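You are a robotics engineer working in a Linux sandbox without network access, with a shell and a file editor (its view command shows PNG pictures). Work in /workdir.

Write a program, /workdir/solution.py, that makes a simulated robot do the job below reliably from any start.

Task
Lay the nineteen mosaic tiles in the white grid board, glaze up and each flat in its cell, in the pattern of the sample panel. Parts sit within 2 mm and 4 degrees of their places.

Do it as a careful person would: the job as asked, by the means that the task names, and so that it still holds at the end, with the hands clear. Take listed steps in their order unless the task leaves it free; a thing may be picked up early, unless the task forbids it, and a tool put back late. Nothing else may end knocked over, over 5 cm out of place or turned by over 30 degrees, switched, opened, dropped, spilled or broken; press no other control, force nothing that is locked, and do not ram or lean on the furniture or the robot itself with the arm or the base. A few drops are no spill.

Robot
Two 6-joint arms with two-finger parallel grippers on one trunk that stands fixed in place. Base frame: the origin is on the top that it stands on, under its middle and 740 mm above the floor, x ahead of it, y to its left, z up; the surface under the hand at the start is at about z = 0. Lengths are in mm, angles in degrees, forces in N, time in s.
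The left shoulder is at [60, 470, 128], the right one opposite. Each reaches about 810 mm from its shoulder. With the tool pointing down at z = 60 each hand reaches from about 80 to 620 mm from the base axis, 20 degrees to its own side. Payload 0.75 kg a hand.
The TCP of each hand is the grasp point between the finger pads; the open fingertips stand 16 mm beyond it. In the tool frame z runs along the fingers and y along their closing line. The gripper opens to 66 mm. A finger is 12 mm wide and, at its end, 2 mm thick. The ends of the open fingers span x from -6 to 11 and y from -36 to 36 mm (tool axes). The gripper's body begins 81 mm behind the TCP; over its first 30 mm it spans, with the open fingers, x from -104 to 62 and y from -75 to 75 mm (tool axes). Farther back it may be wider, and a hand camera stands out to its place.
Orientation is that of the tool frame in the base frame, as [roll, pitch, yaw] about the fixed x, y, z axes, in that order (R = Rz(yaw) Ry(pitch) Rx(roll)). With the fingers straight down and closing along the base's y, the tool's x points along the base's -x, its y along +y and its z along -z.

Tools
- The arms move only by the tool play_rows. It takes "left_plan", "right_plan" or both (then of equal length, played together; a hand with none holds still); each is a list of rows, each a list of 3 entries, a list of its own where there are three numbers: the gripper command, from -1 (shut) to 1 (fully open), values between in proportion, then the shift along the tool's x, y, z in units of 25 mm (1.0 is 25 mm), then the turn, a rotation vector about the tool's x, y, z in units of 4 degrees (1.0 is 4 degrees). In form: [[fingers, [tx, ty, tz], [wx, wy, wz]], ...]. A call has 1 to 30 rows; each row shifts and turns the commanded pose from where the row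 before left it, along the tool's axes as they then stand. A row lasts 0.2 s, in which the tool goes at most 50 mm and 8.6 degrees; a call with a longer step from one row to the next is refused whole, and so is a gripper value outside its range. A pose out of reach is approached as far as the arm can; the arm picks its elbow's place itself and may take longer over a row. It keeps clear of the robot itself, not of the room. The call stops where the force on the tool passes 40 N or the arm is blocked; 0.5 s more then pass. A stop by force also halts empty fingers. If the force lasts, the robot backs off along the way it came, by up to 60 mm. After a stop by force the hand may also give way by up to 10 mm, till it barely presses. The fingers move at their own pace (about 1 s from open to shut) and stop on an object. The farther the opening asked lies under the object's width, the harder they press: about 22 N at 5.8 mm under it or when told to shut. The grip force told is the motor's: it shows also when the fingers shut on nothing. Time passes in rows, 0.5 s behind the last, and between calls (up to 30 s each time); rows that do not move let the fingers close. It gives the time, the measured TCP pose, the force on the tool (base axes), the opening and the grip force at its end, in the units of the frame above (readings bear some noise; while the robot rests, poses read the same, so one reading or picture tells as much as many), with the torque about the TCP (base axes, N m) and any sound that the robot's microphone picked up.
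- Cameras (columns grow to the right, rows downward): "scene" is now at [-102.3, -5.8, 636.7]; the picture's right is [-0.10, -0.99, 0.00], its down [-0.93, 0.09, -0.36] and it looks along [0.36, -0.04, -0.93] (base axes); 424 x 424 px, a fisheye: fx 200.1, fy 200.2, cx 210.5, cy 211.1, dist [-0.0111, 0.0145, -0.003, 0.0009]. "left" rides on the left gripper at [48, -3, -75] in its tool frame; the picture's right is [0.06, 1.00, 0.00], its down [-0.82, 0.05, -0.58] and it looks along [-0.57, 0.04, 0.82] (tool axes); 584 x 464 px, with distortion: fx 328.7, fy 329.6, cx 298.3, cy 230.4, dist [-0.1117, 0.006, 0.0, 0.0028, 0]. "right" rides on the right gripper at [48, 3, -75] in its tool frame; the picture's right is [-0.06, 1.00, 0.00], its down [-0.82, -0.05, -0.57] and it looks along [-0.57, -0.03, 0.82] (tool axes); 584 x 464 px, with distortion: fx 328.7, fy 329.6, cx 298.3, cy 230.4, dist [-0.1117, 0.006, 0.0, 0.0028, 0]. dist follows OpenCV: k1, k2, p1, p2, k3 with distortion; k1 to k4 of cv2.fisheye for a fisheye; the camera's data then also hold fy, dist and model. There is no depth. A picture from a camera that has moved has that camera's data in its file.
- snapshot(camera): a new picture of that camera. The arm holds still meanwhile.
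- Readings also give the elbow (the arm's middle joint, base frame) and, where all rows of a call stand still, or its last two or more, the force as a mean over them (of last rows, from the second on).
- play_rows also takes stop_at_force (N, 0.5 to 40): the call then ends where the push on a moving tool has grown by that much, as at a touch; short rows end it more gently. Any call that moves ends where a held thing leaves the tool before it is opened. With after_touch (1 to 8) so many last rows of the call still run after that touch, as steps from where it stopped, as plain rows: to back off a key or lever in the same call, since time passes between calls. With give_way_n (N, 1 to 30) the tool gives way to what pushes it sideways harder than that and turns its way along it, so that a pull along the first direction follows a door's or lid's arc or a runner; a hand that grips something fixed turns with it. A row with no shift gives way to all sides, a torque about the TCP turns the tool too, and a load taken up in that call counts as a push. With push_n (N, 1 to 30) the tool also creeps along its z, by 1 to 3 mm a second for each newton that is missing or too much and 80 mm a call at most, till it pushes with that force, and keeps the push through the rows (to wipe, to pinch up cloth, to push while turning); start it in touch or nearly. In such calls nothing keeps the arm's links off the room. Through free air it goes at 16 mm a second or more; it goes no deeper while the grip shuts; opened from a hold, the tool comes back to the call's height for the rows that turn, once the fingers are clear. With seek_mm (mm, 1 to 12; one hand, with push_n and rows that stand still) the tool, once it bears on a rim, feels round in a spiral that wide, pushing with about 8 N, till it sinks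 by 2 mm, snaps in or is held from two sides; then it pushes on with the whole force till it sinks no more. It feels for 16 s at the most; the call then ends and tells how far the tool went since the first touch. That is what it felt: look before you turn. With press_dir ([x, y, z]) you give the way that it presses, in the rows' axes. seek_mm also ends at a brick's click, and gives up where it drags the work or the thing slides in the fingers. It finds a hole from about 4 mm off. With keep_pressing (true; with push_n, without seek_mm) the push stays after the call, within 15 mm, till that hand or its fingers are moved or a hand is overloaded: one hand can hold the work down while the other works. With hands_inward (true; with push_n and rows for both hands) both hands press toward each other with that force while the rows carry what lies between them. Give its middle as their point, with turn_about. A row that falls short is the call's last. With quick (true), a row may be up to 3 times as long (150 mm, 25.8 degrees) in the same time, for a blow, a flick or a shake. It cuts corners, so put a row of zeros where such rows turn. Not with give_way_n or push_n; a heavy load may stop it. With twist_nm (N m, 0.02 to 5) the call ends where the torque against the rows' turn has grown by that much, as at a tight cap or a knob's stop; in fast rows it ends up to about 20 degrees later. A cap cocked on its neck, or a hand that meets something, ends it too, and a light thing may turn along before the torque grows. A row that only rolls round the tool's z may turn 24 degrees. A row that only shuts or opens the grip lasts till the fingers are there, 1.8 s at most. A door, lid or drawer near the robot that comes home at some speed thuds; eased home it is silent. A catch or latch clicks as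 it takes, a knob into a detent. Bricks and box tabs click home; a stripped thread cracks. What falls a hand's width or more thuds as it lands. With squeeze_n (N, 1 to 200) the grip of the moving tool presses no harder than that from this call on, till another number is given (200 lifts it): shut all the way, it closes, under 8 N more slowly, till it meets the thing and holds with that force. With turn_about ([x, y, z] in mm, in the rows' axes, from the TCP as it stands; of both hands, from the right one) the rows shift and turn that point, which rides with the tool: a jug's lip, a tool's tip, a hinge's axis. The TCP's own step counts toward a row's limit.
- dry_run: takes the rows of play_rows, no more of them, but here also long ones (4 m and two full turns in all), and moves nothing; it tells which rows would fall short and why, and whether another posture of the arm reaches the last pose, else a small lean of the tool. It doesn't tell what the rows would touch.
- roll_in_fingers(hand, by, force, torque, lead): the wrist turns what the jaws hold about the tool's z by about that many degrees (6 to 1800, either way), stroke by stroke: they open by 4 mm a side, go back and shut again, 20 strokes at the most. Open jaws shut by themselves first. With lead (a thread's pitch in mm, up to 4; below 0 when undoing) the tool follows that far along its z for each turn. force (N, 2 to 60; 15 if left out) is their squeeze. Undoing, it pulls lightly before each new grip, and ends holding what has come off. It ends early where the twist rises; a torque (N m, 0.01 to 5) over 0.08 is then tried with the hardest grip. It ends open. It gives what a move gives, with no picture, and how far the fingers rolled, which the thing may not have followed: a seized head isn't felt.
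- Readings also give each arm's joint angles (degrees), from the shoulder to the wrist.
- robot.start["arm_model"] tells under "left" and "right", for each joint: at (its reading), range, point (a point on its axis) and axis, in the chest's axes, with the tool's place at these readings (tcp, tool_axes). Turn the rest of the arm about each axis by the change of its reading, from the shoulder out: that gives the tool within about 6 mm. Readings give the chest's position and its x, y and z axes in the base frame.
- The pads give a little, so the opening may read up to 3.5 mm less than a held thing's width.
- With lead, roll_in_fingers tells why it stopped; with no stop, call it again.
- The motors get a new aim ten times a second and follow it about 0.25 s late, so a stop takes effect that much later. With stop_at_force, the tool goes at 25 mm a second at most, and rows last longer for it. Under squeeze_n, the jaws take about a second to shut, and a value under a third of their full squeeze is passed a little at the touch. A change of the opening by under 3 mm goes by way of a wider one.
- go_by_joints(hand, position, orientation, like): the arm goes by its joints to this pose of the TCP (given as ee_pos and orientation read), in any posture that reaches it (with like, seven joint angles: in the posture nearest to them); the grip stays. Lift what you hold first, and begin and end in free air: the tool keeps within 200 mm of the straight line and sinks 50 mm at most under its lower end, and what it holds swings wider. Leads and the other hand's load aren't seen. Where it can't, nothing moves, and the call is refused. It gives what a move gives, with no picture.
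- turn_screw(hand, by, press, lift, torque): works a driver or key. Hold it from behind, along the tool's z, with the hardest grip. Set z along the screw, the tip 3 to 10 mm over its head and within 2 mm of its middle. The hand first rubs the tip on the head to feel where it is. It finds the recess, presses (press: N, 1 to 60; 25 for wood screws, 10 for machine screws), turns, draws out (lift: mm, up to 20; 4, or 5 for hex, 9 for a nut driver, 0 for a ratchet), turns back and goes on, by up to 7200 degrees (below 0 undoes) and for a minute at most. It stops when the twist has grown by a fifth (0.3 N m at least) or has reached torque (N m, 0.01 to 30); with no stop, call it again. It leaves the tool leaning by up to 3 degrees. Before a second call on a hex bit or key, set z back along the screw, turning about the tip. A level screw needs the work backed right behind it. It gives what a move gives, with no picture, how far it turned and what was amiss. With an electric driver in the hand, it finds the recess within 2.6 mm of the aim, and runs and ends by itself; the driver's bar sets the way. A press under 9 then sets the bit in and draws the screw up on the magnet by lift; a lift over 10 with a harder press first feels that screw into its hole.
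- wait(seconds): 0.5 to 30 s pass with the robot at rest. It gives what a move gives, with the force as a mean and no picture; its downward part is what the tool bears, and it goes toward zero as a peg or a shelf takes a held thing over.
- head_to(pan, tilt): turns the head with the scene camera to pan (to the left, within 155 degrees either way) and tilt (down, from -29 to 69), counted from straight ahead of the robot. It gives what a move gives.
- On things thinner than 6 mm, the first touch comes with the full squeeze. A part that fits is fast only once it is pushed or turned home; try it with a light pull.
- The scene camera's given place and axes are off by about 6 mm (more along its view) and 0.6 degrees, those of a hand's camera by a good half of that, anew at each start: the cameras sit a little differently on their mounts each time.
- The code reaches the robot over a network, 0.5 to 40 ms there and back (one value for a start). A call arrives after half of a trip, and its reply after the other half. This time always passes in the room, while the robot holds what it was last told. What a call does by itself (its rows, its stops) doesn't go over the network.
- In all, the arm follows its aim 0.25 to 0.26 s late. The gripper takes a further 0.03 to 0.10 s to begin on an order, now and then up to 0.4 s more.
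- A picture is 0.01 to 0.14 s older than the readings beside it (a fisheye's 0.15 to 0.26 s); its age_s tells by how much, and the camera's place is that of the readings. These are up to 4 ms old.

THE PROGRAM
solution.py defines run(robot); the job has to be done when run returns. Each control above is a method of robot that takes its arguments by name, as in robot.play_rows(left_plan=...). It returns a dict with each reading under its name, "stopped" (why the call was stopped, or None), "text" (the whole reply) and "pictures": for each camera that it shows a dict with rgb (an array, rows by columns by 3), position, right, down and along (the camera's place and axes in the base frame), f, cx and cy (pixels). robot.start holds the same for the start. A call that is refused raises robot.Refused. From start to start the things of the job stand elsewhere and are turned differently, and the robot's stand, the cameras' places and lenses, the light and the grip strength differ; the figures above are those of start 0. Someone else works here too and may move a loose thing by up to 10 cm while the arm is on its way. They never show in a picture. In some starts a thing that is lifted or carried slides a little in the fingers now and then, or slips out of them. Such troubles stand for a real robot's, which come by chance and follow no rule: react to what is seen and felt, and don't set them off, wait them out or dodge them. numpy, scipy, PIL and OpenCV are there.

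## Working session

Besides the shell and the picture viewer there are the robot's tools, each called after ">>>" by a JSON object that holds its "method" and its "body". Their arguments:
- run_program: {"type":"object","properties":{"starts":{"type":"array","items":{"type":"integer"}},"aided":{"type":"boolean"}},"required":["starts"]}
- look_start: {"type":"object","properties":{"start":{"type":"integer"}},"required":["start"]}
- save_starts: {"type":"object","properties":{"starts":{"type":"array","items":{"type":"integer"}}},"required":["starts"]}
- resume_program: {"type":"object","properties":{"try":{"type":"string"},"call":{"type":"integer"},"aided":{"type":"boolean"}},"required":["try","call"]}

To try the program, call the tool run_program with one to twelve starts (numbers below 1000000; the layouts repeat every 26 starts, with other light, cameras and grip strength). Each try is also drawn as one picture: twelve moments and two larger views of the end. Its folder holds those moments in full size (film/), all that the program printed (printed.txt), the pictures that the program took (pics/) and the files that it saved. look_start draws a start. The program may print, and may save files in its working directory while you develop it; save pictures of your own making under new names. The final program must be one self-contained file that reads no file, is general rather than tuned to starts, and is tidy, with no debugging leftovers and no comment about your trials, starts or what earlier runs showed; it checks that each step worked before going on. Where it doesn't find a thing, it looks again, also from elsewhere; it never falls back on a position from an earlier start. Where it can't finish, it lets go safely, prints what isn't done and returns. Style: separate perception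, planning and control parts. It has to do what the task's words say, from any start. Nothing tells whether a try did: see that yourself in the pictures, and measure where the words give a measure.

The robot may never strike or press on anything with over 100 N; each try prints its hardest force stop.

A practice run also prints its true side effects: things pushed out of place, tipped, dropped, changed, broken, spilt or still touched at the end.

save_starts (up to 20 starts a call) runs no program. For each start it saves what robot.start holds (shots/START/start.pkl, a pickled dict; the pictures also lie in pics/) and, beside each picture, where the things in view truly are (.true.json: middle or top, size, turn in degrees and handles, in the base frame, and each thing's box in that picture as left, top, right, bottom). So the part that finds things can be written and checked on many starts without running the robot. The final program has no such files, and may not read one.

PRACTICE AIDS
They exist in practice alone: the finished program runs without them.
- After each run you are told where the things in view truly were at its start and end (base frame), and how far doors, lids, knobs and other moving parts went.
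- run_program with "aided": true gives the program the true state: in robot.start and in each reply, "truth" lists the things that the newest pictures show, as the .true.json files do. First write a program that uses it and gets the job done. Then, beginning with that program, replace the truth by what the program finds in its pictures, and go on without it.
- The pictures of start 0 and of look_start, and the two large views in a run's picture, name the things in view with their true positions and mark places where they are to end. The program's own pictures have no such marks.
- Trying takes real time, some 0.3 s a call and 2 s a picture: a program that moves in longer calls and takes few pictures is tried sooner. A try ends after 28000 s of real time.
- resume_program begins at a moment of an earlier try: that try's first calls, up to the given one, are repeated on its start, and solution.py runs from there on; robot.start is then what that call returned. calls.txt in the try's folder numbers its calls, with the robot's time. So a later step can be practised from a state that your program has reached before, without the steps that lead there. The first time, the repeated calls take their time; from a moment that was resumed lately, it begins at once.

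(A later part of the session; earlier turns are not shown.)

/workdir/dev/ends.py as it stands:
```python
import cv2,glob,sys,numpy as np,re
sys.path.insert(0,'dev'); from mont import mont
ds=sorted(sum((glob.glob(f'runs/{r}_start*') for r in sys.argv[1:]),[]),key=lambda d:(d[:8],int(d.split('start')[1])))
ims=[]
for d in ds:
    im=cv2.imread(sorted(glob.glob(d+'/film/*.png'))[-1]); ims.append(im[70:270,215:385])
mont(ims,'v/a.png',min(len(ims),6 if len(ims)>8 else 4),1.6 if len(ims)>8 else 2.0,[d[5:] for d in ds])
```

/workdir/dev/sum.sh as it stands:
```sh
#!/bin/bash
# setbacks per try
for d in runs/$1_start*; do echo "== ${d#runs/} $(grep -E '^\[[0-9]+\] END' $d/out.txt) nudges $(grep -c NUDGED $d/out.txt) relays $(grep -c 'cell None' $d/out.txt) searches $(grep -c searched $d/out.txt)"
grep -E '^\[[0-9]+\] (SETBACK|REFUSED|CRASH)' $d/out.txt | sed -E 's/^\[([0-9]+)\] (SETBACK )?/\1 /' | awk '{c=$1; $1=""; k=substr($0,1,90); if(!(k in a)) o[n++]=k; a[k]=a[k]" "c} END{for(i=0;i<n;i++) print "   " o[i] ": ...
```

>>> {"method": "run_program", "body": {"starts": [89,90,91,92,93,94,95,96,97,98,99,100]}}

```text
start 89: the program ran to its end; ended at 937 s after 602 calls; force stops 0; side effects: none; picture: runs/028_start89/film.png
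truly, at the start (base frame, mm): grid board middle [363.0, -4.0, 10.0], turned -90.0 degrees; mosaic tile middle [378.0, -505.0, 5.0], turned -163.0 degrees; mosaic tile middle [560.0, 334.0, 5.0], turned 147.0 degrees; mosaic tile middle [355.0, 387.0, 20.0], turned 163.0 degrees; mosaic tile middle [412.0, -232.0, 20.0], turned 35.0 degrees; mosaic tile middle [246.0, 230.0, 20.0], turned 151.0 degrees; mosaic tile middle [443.0, -329.0, 20.0], turned 158.0 degrees; mosaic tile middle [550.0, -307.0, 20.0], turned -73.0 degrees; mosaic tile middle [270.0, 487.0, 5.0], turned -145.0 degrees; mosaic tile middle [552.0, -397.0, 20.0], turned -13.0 degrees; mosaic tile middle [368.0, 215.0, 20.0], turned -84.0 degrees; mosaic tile middle [191.0, -397.0, 5.0], turned 40.0 degrees; mosaic tile middle [461.0, -475.0, 15.0], turned 5.0 degrees; mosaic tile middle [587.0, -215.0, 20.0], turned 93.0 degrees; mosaic tile middle [437.0, 405.0, 20.0], turned -168.0 degrees; mosaic tile middle [203.0, -297.0, 5.0], turned -65.0 degrees
truly, at the end (base frame, mm): grid board middle [363.0, -4.0, 10.0], turned -90.0 degrees; mosaic tile middle [267.0, -59.0, 21.0], turned 150.0 degrees; mosaic tile middle [411.0, 80.0, 21.0], turned -30.0 degrees; mosaic tile middle [362.0, 106.0, 21.0], turned -150.0 degrees; mosaic tile middle [459.0, -4.0, 21.0], turned -30.0 degrees; mosaic tile middle [411.0, -32.0, 21.0], turned 31.0 degrees; mosaic tile middle [315.0, 24.0, 21.0], turned 30.0 degrees; mosaic tile middle [315.0, -87.0, 21.0], turned -151.0 degrees; mosaic tile middle [458.0, -59.0, 21.0], turned -90.0 degrees; mosaic tile middle [363.0, 51.0, 21.0], turned -150.0 degrees; mosaic tile middle [363.0, -3.0, 21.0], turned -30.0 degrees; mosaic tile middle [315.0, -31.0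, 21.0], turned 30.0 degrees; mosaic tile middle [363.0, -114.0, 21.0], turned 30.0 degrees; mosaic tile middle [410.0, -86.0, 21.0], turned -29.0 degrees; mosaic tile middle [363.0, -58.0, 21.0], turned -150.0 degrees; mosaic tile middle [410.0, 24.0, 21.0], turned -150.0 degrees
All 19 tiles lie flat in their cells.

start 90: the program ran to its end; ended at 1053 s after 649 calls; force stops 0; side effects: none; picture: runs/028_start90/film.png
truly, at the start (base frame, mm): grid board middle [333.0, 99.0, 10.0], turned -95.0 degrees; mosaic tile middle [405.0, -411.0, 5.0], turned 88.0 degrees; mosaic tile middle [483.0, 475.0, 20.0], turned -169.0 degrees; mosaic tile middle [395.0, 332.0, 20.0], turned 162.0 degrees; mosaic tile middle [258.0, -304.0, 20.0], turned 93.0 degrees; mosaic tile middle [304.0, 600.0, 5.0], turned 121.0 degrees; mosaic tile middle [395.0, 502.0, 20.0], turned 47.0 degrees; mosaic tile middle [601.0, -182.0, 14.0], turned 167.0 degrees; mosaic tile middle [330.0, -391.0, 16.0], turned -176.0 degrees; mosaic tile middle [192.0, 317.0, 5.0], turned -1.0 degrees; mosaic tile middle [481.0, -152.0, 20.0], turned -39.0 degrees; mosaic tile middle [524.0, 564.0, 13.0], turned -26.0 degrees; mosaic tile middle [243.0, -388.0, 15.0], turned -101.0 degrees; mosaic tile middle [438.0, -337.0, 20.0], turned -99.0 degrees; mosaic tile middle [384.0, -161.0, 20.0], turned -55.0 degrees; mosaic tile middle [406.0, 592.0, 5.0], turned 40.0 degrees
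truly, at the end (base frame, mm): grid board middle [333.0, 99.0, 10.0], turned -95.0 degrees; mosaic tile middle [232.0, 53.0, 21.0], turned -35.0 degrees; mosaic tile middle [293.0, 185.0, 21.0], turned -155.0 degrees; mosaic tile middle [243.0, 162.0, 21.0], turned -155.0 degrees; mosaic tile middle [278.0, 21.0, 21.0], turned -154.0 degrees; mosaic tile middle [339.0, 154.0, 21.0], turned 145.0 degrees; mosaic tile middle [383.0, 122.0, 21.0], turned 24.0 degrees; mosaic tile middle [429.0, 90.0, 21.0], turned -155.0 degrees; mosaic tile middle [424.0, 35.0, 21.0], turned -35.0 degrees; mosaic tile middle [378.0, 67.0, 21.0], turned -35.0 degrees; mosaic tile middle [334.0, 99.0, 21.0], turned -95.0 degrees; mosaic tile middle [283.0, 76.0, 21.0], turned 25.0 degrees; mosaic tile middle [323.0, -11.0, 21.0], turned -156.0 degrees; mosaic tile middle [373.0, 12.0, 21.0], turned -156.0 degrees; mosaic tile middle [328.0, 44.0, 21.0], turned 25.0 degrees; mosaic tile middle [288.0, 131.0, 21.0], turned 25.0 degrees
All 19 tiles lie flat in their cells.

start 91: the program ran to its end; ended at 1046 s after 636 calls; force stops 0; side effects: none; picture: runs/028_start91/film.png
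truly, at the start (base frame, mm): grid board middle [336.0, 93.0, 10.0], turned -92.0 degrees; mosaic tile middle [441.0, -389.0, 16.0], turned -53.0 degrees; mosaic tile middle [553.0, 329.0, 5.0], turned -153.0 degrees; mosaic tile middle [192.0, -296.0, 5.0], turned -53.0 degrees; mosaic tile middle [208.0, 348.0, 13.0], turned -96.0 degrees; mosaic tile middle [283.0, 331.0, 20.0], turned -93.0 degrees; mosaic tile middle [402.0, -123.0, 20.0], turned -38.0 degrees; mosaic tile middle [594.0, -250.0, 20.0], turned 134.0 degrees; mosaic tile middle [191.0, 506.0, 5.0], turned 150.0 degrees; mosaic tile middle [627.0, -168.0, 20.0], turned 91.0 degrees; mosaic tile middle [243.0, 594.0, 5.0], turned 9.0 degrees; mosaic tile middle [299.0, -115.0, 20.0], turned 93.0 degrees; mosaic tile middle [227.0, -391.0, 5.0], turned -92.0 degrees; mosaic tile middle [503.0, -248.0, 20.0], turned -99.0 degrees; mosaic tile middle [411.0, -274.0, 20.0], turned 39.0 degrees; mosaic tile middle [561.0, -363.0, 20.0], turned -49.0 degrees
truly, at the end (base frame, mm): grid board middle [337.0, 93.0, 10.0], turned -92.0 degrees; mosaic tile middle [334.0, -17.0, 21.0], turned -32.0 degrees; mosaic tile middle [292.0, 177.0, 21.0], turned 29.0 degrees; mosaic tile middle [243.0, 152.0, 21.0], turned -32.0 degrees; mosaic tile middle [382.0, 9.0, 21.0], turned -152.0 degrees; mosaic tile middle [386.0, 120.0, 21.0], turned -152.0 degrees; mosaic tile middle [290.0, 122.0, 21.0], turned 148.0 degrees; mosaic tile middle [241.0, 97.0, 21.0], turned -152.0 degrees; mosaic tile middle [430.0, 35.0, 21.0], turned -153.0 degrees; mosaic tile middle [335.0, 38.0, 21.0], turned -32.0 degrees; mosaic tile middle [337.0, 94.0, 21.0], turned 148.0 degrees; mosaic tile middle [339.0, 149.0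, 21.0], turned 28.0 degrees; mosaic tile middle [435.0, 146.0, 21.0], turned 148.0 degrees; mosaic tile middle [286.0, 12.0, 21.0], turned 28.0 degrees; mosaic tile middle [383.0, 65.0, 21.0], turned -152.0 degrees; mosaic tile middle [289.0, 68.0, 21.0], turned -92.0 degrees
All 19 tiles lie flat in their cells.

start 92: the program ran to its end; ended at 985 s after 630 calls; force stops 0; side effects: none; picture: runs/028_start92/film.png
truly, at the start (base frame, mm): grid board middle [359.0, 89.0, 10.0], turned -93.0 degrees; mosaic tile middle [228.0, -314.0, 17.0], turned -171.0 degrees; mosaic tile middle [515.0, 475.0, 16.0], turned 136.0 degrees; mosaic tile middle [589.0, 350.0, 5.0], turned 0.0 degrees; mosaic tile middle [502.0, -382.0, 14.0], turned -108.0 degrees; mosaic tile middle [372.0, 510.0, 20.0], turned -6.0 degrees; mosaic tile middle [229.0, 300.0, 18.0], turned 100.0 degrees; mosaic tile middle [292.0, -389.0, 5.0], turned -95.0 degrees; mosaic tile middle [433.0, -165.0, 20.0], turned -111.0 degrees; mosaic tile middle [199.0, 545.0, 5.0], turned -38.0 degrees; mosaic tile middle [534.0, -188.0, 20.0], turned 105.0 degrees; mosaic tile middle [392.0, 424.0, 20.0], turned 103.0 degrees; mosaic tile middle [325.0, -138.0, 20.0], turned 159.0 degrees; mosaic tile middle [517.0, -291.0, 20.0], turned 71.0 degrees; mosaic tile middle [637.0, -121.0, 5.0], turned -92.0 degrees; mosaic tile middle [409.0, -297.0, 20.0], turned -92.0 degrees
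truly, at the end (base frame, mm): grid board middle [359.0, 89.0, 10.0], turned -93.0 degrees; mosaic tile middle [352.0, -22.0, 21.0], turned -34.0 degrees; mosaic tile middle [412.0, 168.0, 21.0], turned 86.0 degrees; mosaic tile middle [267.0, 149.0, 21.0], turned 146.0 degrees; mosaic tile middle [455.0, 82.0, 21.0], turned 27.0 degrees; mosaic tile middle [363.0, 144.0, 21.0], turned -33.0 degrees; mosaic tile middle [310.0, 64.0, 21.0], turned 27.0 degrees; mosaic tile middle [401.0, 3.0, 21.0], turned -93.0 degrees; mosaic tile middle [260.0, 39.0, 21.0], turned -94.0 degrees; mosaic tile middle [405.0, 59.0, 21.0], turned -154.0 degrees; mosaic tile middle [359.0, 89.0, 21.0], turned 87.0 degrees; mosaic tile middle [408.0, 113.0, 21.0], turned 86.0 degrees; mosaic tile middle [457.0, 139.0, 21.0], turned 147.0 degrees; mosaic tile middle [263.0, 95.0, 21.0], turned 147.0 degrees; mosaic tile middle [355.0, 34.0, 21.0], turned -153.0 degrees; mosaic tile middle [312.0, 119.0, 21.0], turned 86.0 degrees
All 19 tiles lie flat in their cells.

start 93: the program ran to its end; ended at 959 s after 629 calls; force stops 0; side effects: none; picture: runs/028_start93/film.png
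truly, at the start (base frame, mm): grid board middle [357.0, 101.0, 10.0], turned -91.0 degrees; mosaic tile middle [245.0, -344.0, 20.0], turned 135.0 degrees; mosaic tile middle [457.0, 344.0, 20.0], turned 102.0 degrees; mosaic tile middle [558.0, 359.0, 5.0], turned -101.0 degrees; mosaic tile middle [394.0, -124.0, 20.0], turned -145.0 degrees; mosaic tile middle [481.0, 601.0, 5.0], turned 96.0 degrees; mosaic tile middle [186.0, 344.0, 5.0], turned -103.0 degrees; mosaic tile middle [187.0, -101.0, 5.0], turned -84.0 degrees; mosaic tile middle [460.0, -231.0, 20.0], turned 137.0 degrees; mosaic tile middle [483.0, 503.0, 20.0], turned 52.0 degrees; mosaic tile middle [509.0, -144.0, 20.0], turned -173.0 degrees; mosaic tile middle [221.0, 517.0, 15.0], turned -120.0 degrees; mosaic tile middle [334.0, -405.0, 5.0], turned 110.0 degrees; mosaic tile middle [509.0, -318.0, 20.0], turned -2.0 degrees; mosaic tile middle [565.0, -228.0, 20.0], turned 18.0 degrees; mosaic tile middle [337.0, 567.0, 15.0], turned -2.0 degrees
truly, at the end (base frame, mm): grid board middle [357.0, 101.0, 10.0], turned -91.0 degrees; mosaic tile middle [260.0, 47.0, 21.0], turned -151.0 degrees; mosaic tile middle [405.0, 183.0, 21.0], turned 149.0 degrees; mosaic tile middle [262.0, 158.0, 21.0], turned 30.0 degrees; mosaic tile middle [452.0, 101.0, 21.0], turned -151.0 degrees; mosaic tile middle [358.0, 156.0, 21.0], turned 89.0 degrees; mosaic tile middle [308.0, 75.0, 21.0], turned -91.0 degrees; mosaic tile middle [262.0, 102.0, 21.0], turned 89.0 degrees; mosaic tile middle [453.0, 156.0, 21.0], turned 149.0 degrees; mosaic tile middle [308.0, 129.0, 21.0], turned 29.0 degrees; mosaic tile middle [356.0, 102.0, 21.0], turned 149.0 degrees; mosaic tile middle [403.0, 73.0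, 21.0], turned 89.0 degrees; mosaic tile middle [452.0, 45.0, 21.0], turned -151.0 degrees; mosaic tile middle [403.0, 18.0, 21.0], turned -90.0 degrees; mosaic tile middle [356.0, 46.0, 21.0], turned -31.0 degrees; mosaic tile middle [405.0, 128.0, 21.0], turned 29.0 degrees
All 19 tiles lie flat in their cells.

start 94: the program ran to its end; ended at 965 s after 599 calls; force stops 0; side effects: none; picture: runs/028_start94/film.png
truly, at the start (base frame, mm): grid board middle [308.0, 77.0, 10.0], turned -6.0 degrees; mosaic tile middle [196.0, -384.0, 16.0], turned 44.0 degrees; mosaic tile middle [484.0, 530.0, 20.0], turned -106.0 degrees; mosaic tile middle [567.0, 360.0, 5.0], turned 134.0 degrees; mosaic tile middle [225.0, -299.0, 20.0], turned -78.0 degrees; mosaic tile middle [302.0, 593.0, 5.0], turned -138.0 degrees; mosaic tile middle [191.0, 389.0, 5.0], turned 58.0 degrees; mosaic tile middle [407.0, -429.0, 5.0], turned 176.0 degrees; mosaic tile middle [409.0, -262.0, 20.0], turned 27.0 degrees; mosaic tile middle [458.0, 447.0, 20.0], turned 162.0 degrees; mosaic tile middle [382.0, -154.0, 20.0], turned 26.0 degrees; mosaic tile middle [283.0, 505.0, 20.0], turned -91.0 degrees; mosaic tile middle [188.0, -206.0, 20.0], turned 130.0 degrees; mosaic tile middle [396.0, -349.0, 20.0], turned -161.0 degrees; mosaic tile middle [502.0, -247.0, 20.0], turned 141.0 degrees; mosaic tile middle [448.0, 319.0, 20.0], turned -19.0 degrees
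truly, at the end (base frame, mm): grid board middle [308.0, 77.0, 10.0], turned -6.0 degrees; mosaic tile middle [419.0, 66.0, 21.0], turned -66.0 degrees; mosaic tile middle [318.0, 171.0, 21.0], turned 174.0 degrees; mosaic tile middle [374.0, 166.0, 21.0], turned -6.0 degrees; mosaic tile middle [220.0, 38.0, 21.0], turned 54.0 degrees; mosaic tile middle [286.0, 128.0, 21.0], turned -66.0 degrees; mosaic tile middle [330.0, 26.0, 21.0], turned 54.0 degrees; mosaic tile middle [298.0, -18.0, 21.0], turned -126.0 degrees; mosaic tile middle [198.0, 89.0, 21.0], turned 174.0 degrees; mosaic tile middle [253.0, 83.0, 21.0], turned 53.0 degrees; mosaic tile middle [308.0, 77.0, 21.0], turned -6.0 degrees; mosaic tile middle [340.0, 121.0, 21.0], turned -7.0 degrees; mosaic tile middle [243.0, -13.0, 21.0], turned -6.0 degrees; mosaic tile middle [386.0, 21.0, 21.0], turned -6.0 degrees; mosaic tile middle [276.0, 33.0, 21.0], turned -126.0 degrees; mosaic tile middle [363.0, 72.0, 21.0], turned -66.0 degrees
All 19 tiles lie flat in their cells.

start 95: the program ran to its end; ended at 967 s after 631 calls; force stops 0; side effects: none; picture: runs/028_start95/film.png
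truly, at the start (base frame, mm): grid board middle [257.0, 111.0, 10.0], turned 5.0 degrees; mosaic tile middle [193.0, -346.0, 20.0], turned -114.0 degrees; mosaic tile middle [225.0, 336.0, 20.0], turned -176.0 degrees; mosaic tile middle [319.0, -263.0, 20.0], turned -75.0 degrees; mosaic tile middle [290.0, 596.0, 5.0], turned -176.0 degrees; mosaic tile middle [139.0, 326.0, 5.0], turned -90.0 degrees; mosaic tile middle [350.0, -402.0, 5.0], turned 59.0 degrees; mosaic tile middle [531.0, -279.0, 20.0], turned 165.0 degrees; mosaic tile middle [303.0, 438.0, 20.0], turned -106.0 degrees; mosaic tile middle [519.0, -111.0, 20.0], turned -46.0 degrees; mosaic tile middle [209.0, 544.0, 20.0], turned 129.0 degrees; mosaic tile middle [213.0, -97.0, 20.0], turned 20.0 degrees; mosaic tile middle [410.0, -305.0, 20.0], turned -96.0 degrees; mosaic tile middle [418.0, -171.0, 20.0], turned -37.0 degrees; mosaic tile middle [193.0, -205.0, 20.0], turned -171.0 degrees; mosaic tile middle [217.0, 417.0, 20.0], turned -15.0 degrees
truly, at the end (base frame, mm): grid board middle [257.0, 111.0, 10.0], turned 5.0 degrees; mosaic tile middle [209.0, 10.0, 21.0], turned 4.0 degrees; mosaic tile middle [336.0, 165.0, 21.0], turned -175.0 degrees; mosaic tile middle [305.0, 211.0, 21.0], turned -175.0 degrees; mosaic tile middle [344.0, 70.0, 21.0], turned 125.0 degrees; mosaic tile middle [281.0, 161.0, 21.0], turned -115.0 degrees; mosaic tile middle [288.0, 65.0, 21.0], turned -115.0 degrees; mosaic tile middle [265.0, 15.0, 21.0], turned 4.0 degrees; mosaic tile middle [319.0, 20.0, 21.0], turned 4.0 degrees; mosaic tile middle [312.0, 115.0, 21.0], turned -55.0 degrees; mosaic tile middle [258.0, 110.0, 21.0], turned -115.0 degrees; mosaic tile middle [226.0, 157.0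, 21.0], turned 5.0 degrees; mosaic tile middle [195.0, 202.0, 21.0], turned -176.0 degrees; mosaic tile middle [178.0, 56.0, 21.0], turned 5.0 degrees; mosaic tile middle [233.0, 61.0, 21.0], turned 65.0 degrees; mosaic tile middle [203.0, 106.0, 21.0], turned -115.0 degrees
All 19 tiles lie flat in their cells.

start 96: the program ran to its end; ended at 1036 s after 668 calls; force stops 0; side effects: none; picture: runs/028_start96/film.png
truly, at the start (base frame, mm): grid board middle [363.0, 46.0, 10.0], turned -90.0 degrees; mosaic tile middle [354.0, -455.0, 5.0], turned 113.0 degrees; mosaic tile middle [457.0, 489.0, 20.0], turned 115.0 degrees; mosaic tile middle [236.0, 268.0, 20.0], turned 43.0 degrees; mosaic tile middle [371.0, -178.0, 20.0], turned -26.0 degrees; mosaic tile middle [274.0, 536.0, 5.0], turned 107.0 degrees; mosaic tile middle [361.0, 364.0, 20.0], turned -96.0 degrees; mosaic tile middle [193.0, -331.0, 5.0], turned -3.0 degrees; mosaic tile middle [242.0, -447.0, 5.0], turned -100.0 degrees; mosaic tile middle [184.0, 415.0, 5.0], turned 90.0 degrees; mosaic tile middle [452.0, -431.0, 14.0], turned -121.0 degrees; mosaic tile middle [479.0, 360.0, 20.0], turned 19.0 degrees; mosaic tile middle [193.0, -158.0, 5.0], turned -140.0 degrees; mosaic tile middle [544.0, -347.0, 20.0], turned -143.0 degrees; mosaic tile middle [267.0, -350.0, 20.0], turned 171.0 degrees; mosaic tile middle [565.0, 324.0, 5.0], turned 19.0 degrees
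truly, at the end (base frame, mm): grid board middle [363.0, 46.0, 10.0], turned -90.0 degrees; mosaic tile middle [268.0, -9.0, 21.0], turned -151.0 degrees; mosaic tile middle [315.0, 129.0, 21.0], turned -90.0 degrees; mosaic tile middle [459.0, 102.0, 21.0], turned 90.0 degrees; mosaic tile middle [459.0, 46.0, 21.0], turned -150.0 degrees; mosaic tile middle [364.0, 101.0, 21.0], turned 150.0 degrees; mosaic tile middle [410.0, 74.0, 21.0], turned -150.0 degrees; mosaic tile middle [315.0, -37.0, 21.0], turned -30.0 degrees; mosaic tile middle [363.0, -64.0, 21.0], turned -150.0 degrees; mosaic tile middle [363.0, -8.0, 21.0], turned 150.0 degrees; mosaic tile middle [363.0, 47.0, 21.0], turned 30.0 degrees; mosaic tile middle [315.0, 74.0, 21.0], turned 90.0 degrees; mosaic tile middle [267.0, 101.0, 21.0], turned -150.0 degrees; mosaic tile middle [411.0, -36.0, 21.0], turned 30.0 degrees; mosaic tile middle [315.0, 19.0, 21.0], turned -149.0 degrees; mosaic tile middle [410.0, 18.0, 21.0], turned -90.0 degrees
All 19 tiles lie flat in their cells.

start 97: the program ran to its end; ended at 1040 s after 614 calls; force stops 0; side effects: none; picture: runs/028_start97/film.png
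truly, at the start (base frame, mm): grid board middle [363.0, 46.0, 10.0], turned -90.0 degrees; mosaic tile middle [366.0, -270.0, 20.0], turned -104.0 degrees; mosaic tile middle [537.0, 501.0, 5.0], turned 2.0 degrees; mosaic tile middle [421.0, 346.0, 20.0], turned -44.0 degrees; mosaic tile middle [587.0, -334.0, 20.0], turned -94.0 degrees; mosaic tile middle [410.0, 533.0, 5.0], turned -99.0 degrees; mosaic tile middle [316.0, 316.0, 20.0], turned -65.0 degrees; mosaic tile middle [189.0, -261.0, 5.0], turned -153.0 degrees; mosaic tile middle [501.0, -445.0, 5.0], turned -50.0 degrees; mosaic tile middle [267.0, 547.0, 5.0], turned 66.0 degrees; mosaic tile middle [605.0, -237.0, 15.0], turned 106.0 degrees; mosaic tile middle [581.0, 321.0, 5.0], turned -149.0 degrees; mosaic tile middle [211.0, -156.0, 13.0], turned 96.0 degrees; mosaic tile middle [283.0, -461.0, 5.0], turned 16.0 degrees; mosaic tile middle [620.0, -153.0, 5.0], turned 177.0 degrees; mosaic tile middle [399.0, 449.0, 20.0], turned -12.0 degrees
truly, at the end (base frame, mm): grid board middle [363.0, 46.0, 10.0], turned -90.0 degrees; mosaic tile middle [268.0, -10.0, 21.0], turned -90.0 degrees; mosaic tile middle [315.0, 129.0, 21.0], turned 30.0 degrees; mosaic tile middle [363.0, 157.0, 21.0], turned -150.0 degrees; mosaic tile middle [459.0, 46.0, 21.0], turned -31.0 degrees; mosaic tile middle [315.0, 74.0, 21.0], turned -90.0 degrees; mosaic tile middle [410.0, 19.0, 21.0], turned 150.0 degrees; mosaic tile middle [316.0, -36.0, 21.0], turned 150.0 degrees; mosaic tile middle [363.0, -65.0, 21.0], turned 29.0 degrees; mosaic tile middle [364.0, 101.0, 21.0], turned 30.0 degrees; mosaic tile middle [364.0, 46.0, 21.0], turned 150.0 degrees; mosaic tile middle [315.0, 19.0, 21.0],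 turned 29.0 degrees; mosaic tile middle [459.0, 101.0, 21.0], turned 90.0 degrees; mosaic tile middle [411.0, -37.0, 21.0], turned -30.0 degrees; mosaic tile middle [363.0, -9.0, 21.0], turned -150.0 degrees; mosaic tile middle [410.0, 74.0, 21.0], turned -30.0 degrees
All 19 tiles lie flat in their cells.

start 98: the program ran to its end; ended at 1059 s after 665 calls; force stops 0; side effects: none; picture: runs/028_start98/film.png
truly, at the start (base frame, mm): grid board middle [253.0, 114.0, 10.0], turned 175.0 degrees; mosaic tile middle [273.0, -286.0, 20.0], turned -94.0 degrees; mosaic tile middle [459.0, 379.0, 20.0], turned -17.0 degrees; mosaic tile middle [231.0, -130.0, 19.0], turned -102.0 degrees; mosaic tile middle [553.0, 525.0, 5.0], turned 6.0 degrees; mosaic tile middle [334.0, 337.0, 20.0], turned 121.0 degrees; mosaic tile middle [375.0, -285.0, 20.0], turned -8.0 degrees; mosaic tile middle [273.0, -400.0, 5.0], turned -178.0 degrees; mosaic tile middle [565.0, -218.0, 20.0], turned 175.0 degrees; mosaic tile middle [204.0, -211.0, 5.0], turned 179.0 degrees; mosaic tile middle [453.0, -345.0, 20.0], turned 177.0 degrees; mosaic tile middle [487.0, -247.0, 20.0], turned -67.0 degrees; mosaic tile middle [241.0, 474.0, 20.0], turned 121.0 degrees; mosaic tile middle [449.0, -130.0, 20.0], turned -59.0 degrees; mosaic tile middle [187.0, 312.0, 5.0], turned 92.0 degrees; mosaic tile middle [332.0, -138.0, 20.0], turned 144.0 degrees
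truly, at the end (base frame, mm): grid board middle [253.0, 114.0, 10.0], turned 175.0 degrees; mosaic tile middle [189.0, 25.0, 21.0], turned 54.0 degrees; mosaic tile middle [262.0, 210.0, 21.0], turned 175.0 degrees; mosaic tile middle [208.0, 215.0, 21.0], turned 115.0 degrees; mosaic tile middle [243.0, 19.0, 21.0], turned -65.0 degrees; mosaic tile middle [285.0, 159.0, 21.0], turned 174.0 degrees; mosaic tile middle [308.0, 109.0, 21.0], turned 53.0 degrees; mosaic tile middle [165.0, 75.0, 21.0], turned 175.0 degrees; mosaic tile middle [299.0, 14.0, 21.0], turned -125.0 degrees; mosaic tile middle [221.0, 70.0, 21.0], turned 175.0 degrees; mosaic tile middle [253.0, 114.0, 21.0], turned -125.0 degrees; mosaic tile middle [230.0, 165.0, 21.0], turned 175.0 degrees; mosaic tile middle [363.0, 104.0, 21.0], turned -66.0 degrees; mosaic tile middle [330.0, 59.0, 21.0], turned 115.0 degrees; mosaic tile middle [276.0, 65.0, 21.0], turned -125.0 degrees; mosaic tile middle [198.0, 120.0, 21.0], turned -6.0 degrees
All 19 tiles lie flat in their cells.

start 99: the program ran to its end; ended at 971 s after 650 calls; force stops 0; side effects: none; picture: runs/028_start99/film.png
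truly, at the start (base frame, mm): grid board middle [322.0, 20.0, 10.0], turned -87.0 degrees; mosaic tile middle [296.0, -418.0, 20.0], turned -12.0 degrees; mosaic tile middle [366.0, -223.0, 20.0], turned 170.0 degrees; mosaic tile middle [186.0, 289.0, 5.0], turned 66.0 degrees; mosaic tile middle [569.0, 212.0, 5.0], turned -77.0 degrees; mosaic tile middle [269.0, -267.0, 5.0], turned 129.0 degrees; mosaic tile middle [538.0, -292.0, 20.0], turned 22.0 degrees; mosaic tile middle [429.0, 441.0, 20.0], turned -44.0 degrees; mosaic tile middle [436.0, -245.0, 20.0], turned 165.0 degrees; mosaic tile middle [434.0, -367.0, 20.0], turned -77.0 degrees; mosaic tile middle [575.0, -511.0, 20.0], turned -80.0 degrees; mosaic tile middle [436.0, -545.0, 5.0], turned 36.0 degrees; mosaic tile middle [216.0, 473.0, 5.0], turned 15.0 degrees; mosaic tile middle [344.0, -349.0, 20.0], turned -105.0 degrees; mosaic tile middle [372.0, 260.0, 20.0], turned 28.0 degrees; mosaic tile middle [635.0, -404.0, 20.0], turned -140.0 degrees
truly, at the end (base frame, mm): grid board middle [322.0, 20.0, 10.0], turned -87.0 degrees; mosaic tile middle [231.0, -41.0, 21.0], turned 33.0 degrees; mosaic tile middle [365.0, 106.0, 21.0], turned -27.0 degrees; mosaic tile middle [316.0, 130.0, 21.0], turned 154.0 degrees; mosaic tile middle [418.0, 26.0, 21.0], turned -147.0 degrees; mosaic tile middle [368.0, 51.0, 21.0], turned 33.0 degrees; mosaic tile middle [276.0, -10.0, 21.0], turned 154.0 degrees; mosaic tile middle [227.0, 14.0, 21.0], turned 153.0 degrees; mosaic tile middle [224.0, 69.0, 21.0], turned -146.0 degrees; mosaic tile middle [319.0, 75.0, 21.0], turned -146.0 degrees; mosaic tile middle [323.0, 20.0, 21.0], turned -27.0 degrees; mosaic tile middle [272.0, 45.0, 21.0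], turned -146.0 degrees; mosaic tile middle [421.0, -29.0, 21.0], turned -26.0 degrees; mosaic tile middle [280.0, -66.0, 21.0], turned -145.0 degrees; mosaic tile middle [326.0, -35.0, 21.0], turned -26.0 degrees; mosaic tile middle [372.0, -5.0, 21.0], turned -147.0 degrees
All 19 tiles lie flat in their cells.

start 100: the program ran to its end; ended at 1072 s after 673 calls; force stops 0; side effects: none; picture: runs/028_start100/film.png
truly, at the start (base frame, mm): grid board middle [292.0, -10.0, 10.0], turned -176.0 degrees; mosaic tile middle [206.0, -404.0, 5.0], turned 53.0 degrees; mosaic tile middle [524.0, 223.0, 13.0], turned 13.0 degrees; mosaic tile middle [358.0, 502.0, 5.0], turned 179.0 degrees; mosaic tile middle [185.0, -302.0, 5.0], turned 106.0 degrees; mosaic tile middle [450.0, 429.0, 20.0], turned -69.0 degrees; mosaic tile middle [185.0, 371.0, 5.0], turned -142.0 degrees; mosaic tile middle [558.0, -367.0, 20.0], turned 71.0 degrees; mosaic tile middle [334.0, -413.0, 20.0], turned 67.0 degrees; mosaic tile middle [365.0, 300.0, 20.0], turned -70.0 degrees; mosaic tile middle [581.0, -218.0, 20.0], turned 172.0 degrees; mosaic tile middle [251.0, 196.0, 20.0], turned 79.0 degrees; mosaic tile middle [258.0, -222.0, 20.0], turned -75.0 degrees; mosaic tile middle [340.0, -513.0, 5.0], turned 81.0 degrees; mosaic tile middle [434.0, -339.0, 20.0], turned 133.0 degrees; mosaic tile middle [549.0, 398.0, 5.0], turned -79.0 degrees
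truly, at the end (base frame, mm): grid board middle [292.0, -10.0, 10.0], turned -176.0 degrees; mosaic tile middle [244.0, -110.0, 21.0], turned -176.0 degrees; mosaic tile middle [299.0, -105.0, 21.0], turned 65.0 degrees; mosaic tile middle [340.0, 89.0, 21.0], turned -116.0 degrees; mosaic tile middle [372.0, 43.0, 21.0], turned 4.0 degrees; mosaic tile middle [323.0, -57.0, 21.0], turned -116.0 degrees; mosaic tile middle [268.0, -60.0, 21.0], turned -56.0 degrees; mosaic tile middle [378.0, -52.0, 21.0], turned 64.0 degrees; mosaic tile middle [182.0, -19.0, 21.0], turned -116.0 degrees; mosaic tile middle [261.0, 36.0, 21.0], turned 4.0 degrees; mosaic tile middle [293.0, -10.0, 21.0], turned -56.0 degrees; mosaic tile middle [347.0, -7.0, 21.0], turned 124.0 degrees; mosaic tile middle [403.0, -3.0, 21.0], turned 4.0 degrees; mosaic tile middle [213.0, -64.0, 21.0], turned 64.0 degrees; mosaic tile middle [237.0, -14.0, 21.0], turned -116.0 degrees; mosaic tile middle [317.0, 39.0, 21.0], turned -116.0 degrees
All 19 tiles lie flat in their cells.
```

```bash
cd /workdir && cp -r src src_v8 && dev/sum.sh 028 | cut -c1-200 | head -120; rm -f v/a.png; python3 dev/ends.py 028
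```

```text
== 028_start100 [673] END 19 855 s real 99 s cpu nudges 0 relays 0 searches 2
    a tile can't be made out from close by: 169
    lay: the right arm was stopped: stopped in row 7 (right hand): the held thing left the to: 329
    the right arm was stopped: stopped in row 7 (right hand): the held thing left the tool; t: 329
    a tile is no longer where it was: 408
== 028_start89 [602] END 19 770 s real 88 s cpu nudges 0 relays 0 searches 1
== 028_start90 [649] END 19 864 s real 108 s cpu nudges 0 relays 1 searches 1
== 028_start91 [636] END 19 858 s real 105 s cpu nudges 0 relays 0 searches 1
    lay: a tile can't be laid the way it is held: 429 430 431
    a tile can't be laid the way it is held: 431
== 028_start92 [630] END 19 803 s real 89 s cpu nudges 0 relays 0 searches 1
    lay: the tile in the fingers can't be made out: 165
    the tile in the fingers can't be made out: 165
    the left arm was stopped: out of reach: 375
== 028_start93 [629] END 19 811 s real 92 s cpu nudges 0 relays 1 searches 1
== 028_start94 [599] END 19 790 s real 89 s cpu nudges 0 relays 0 searches 1
    lay: the right arm was stopped: stopped in row 9 (right hand): the held thing left the to: 492
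    the right arm was stopped: stopped in row 9 (right hand): the held thing left the tool; t: 492
== 028_start95 [631] END 19 818 s real 93 s cpu nudges 0 relays 0 searches 1
== 028_start96 [668] END 19 850 s real 94 s cpu nudges 0 relays 1 searches 1
    a tile can't be made out from close by: 78
    a tile is no longer where it was: 102 436
    lay: the left arm was stopped: stopped in row 7 (left hand): the held thing left the tool: 112
    the left arm was stopped: stopped in row 7 (left hand): the held thing left the tool; the: 112
    lay: the right arm was stopped: stopped in row 11 (right hand): the held thing left the t: 510
    the right arm was stopped: stopped in row 11 (right hand): the held thing left the tool; : 510
== 028_start97 [614] END 19 821 s real 91 s cpu nudges 0 relays 0 searches 1
== 028_start98 [665] END 19 846 s real 89 s cpu nudges 0 relays 0 searches 1
    a tile can't be made out from close by: 83 248
== 028_start99 [650] END 19 806 s real 92 s cpu nudges 0 relays 0 searches 1
    lay: the right arm was stopped: stopped in row 9 (right hand): the held thing left the to: 179 329
    the right arm was stopped: stopped in row 9 (right hand): the held thing left the tool; t: 179 329
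    lay: the right arm was stopped: stopped in row 14 (right hand): the held thing left the t: 474
    the right arm was stopped: stopped in row 14 (right hand): the held thing left the tool; : 474
```

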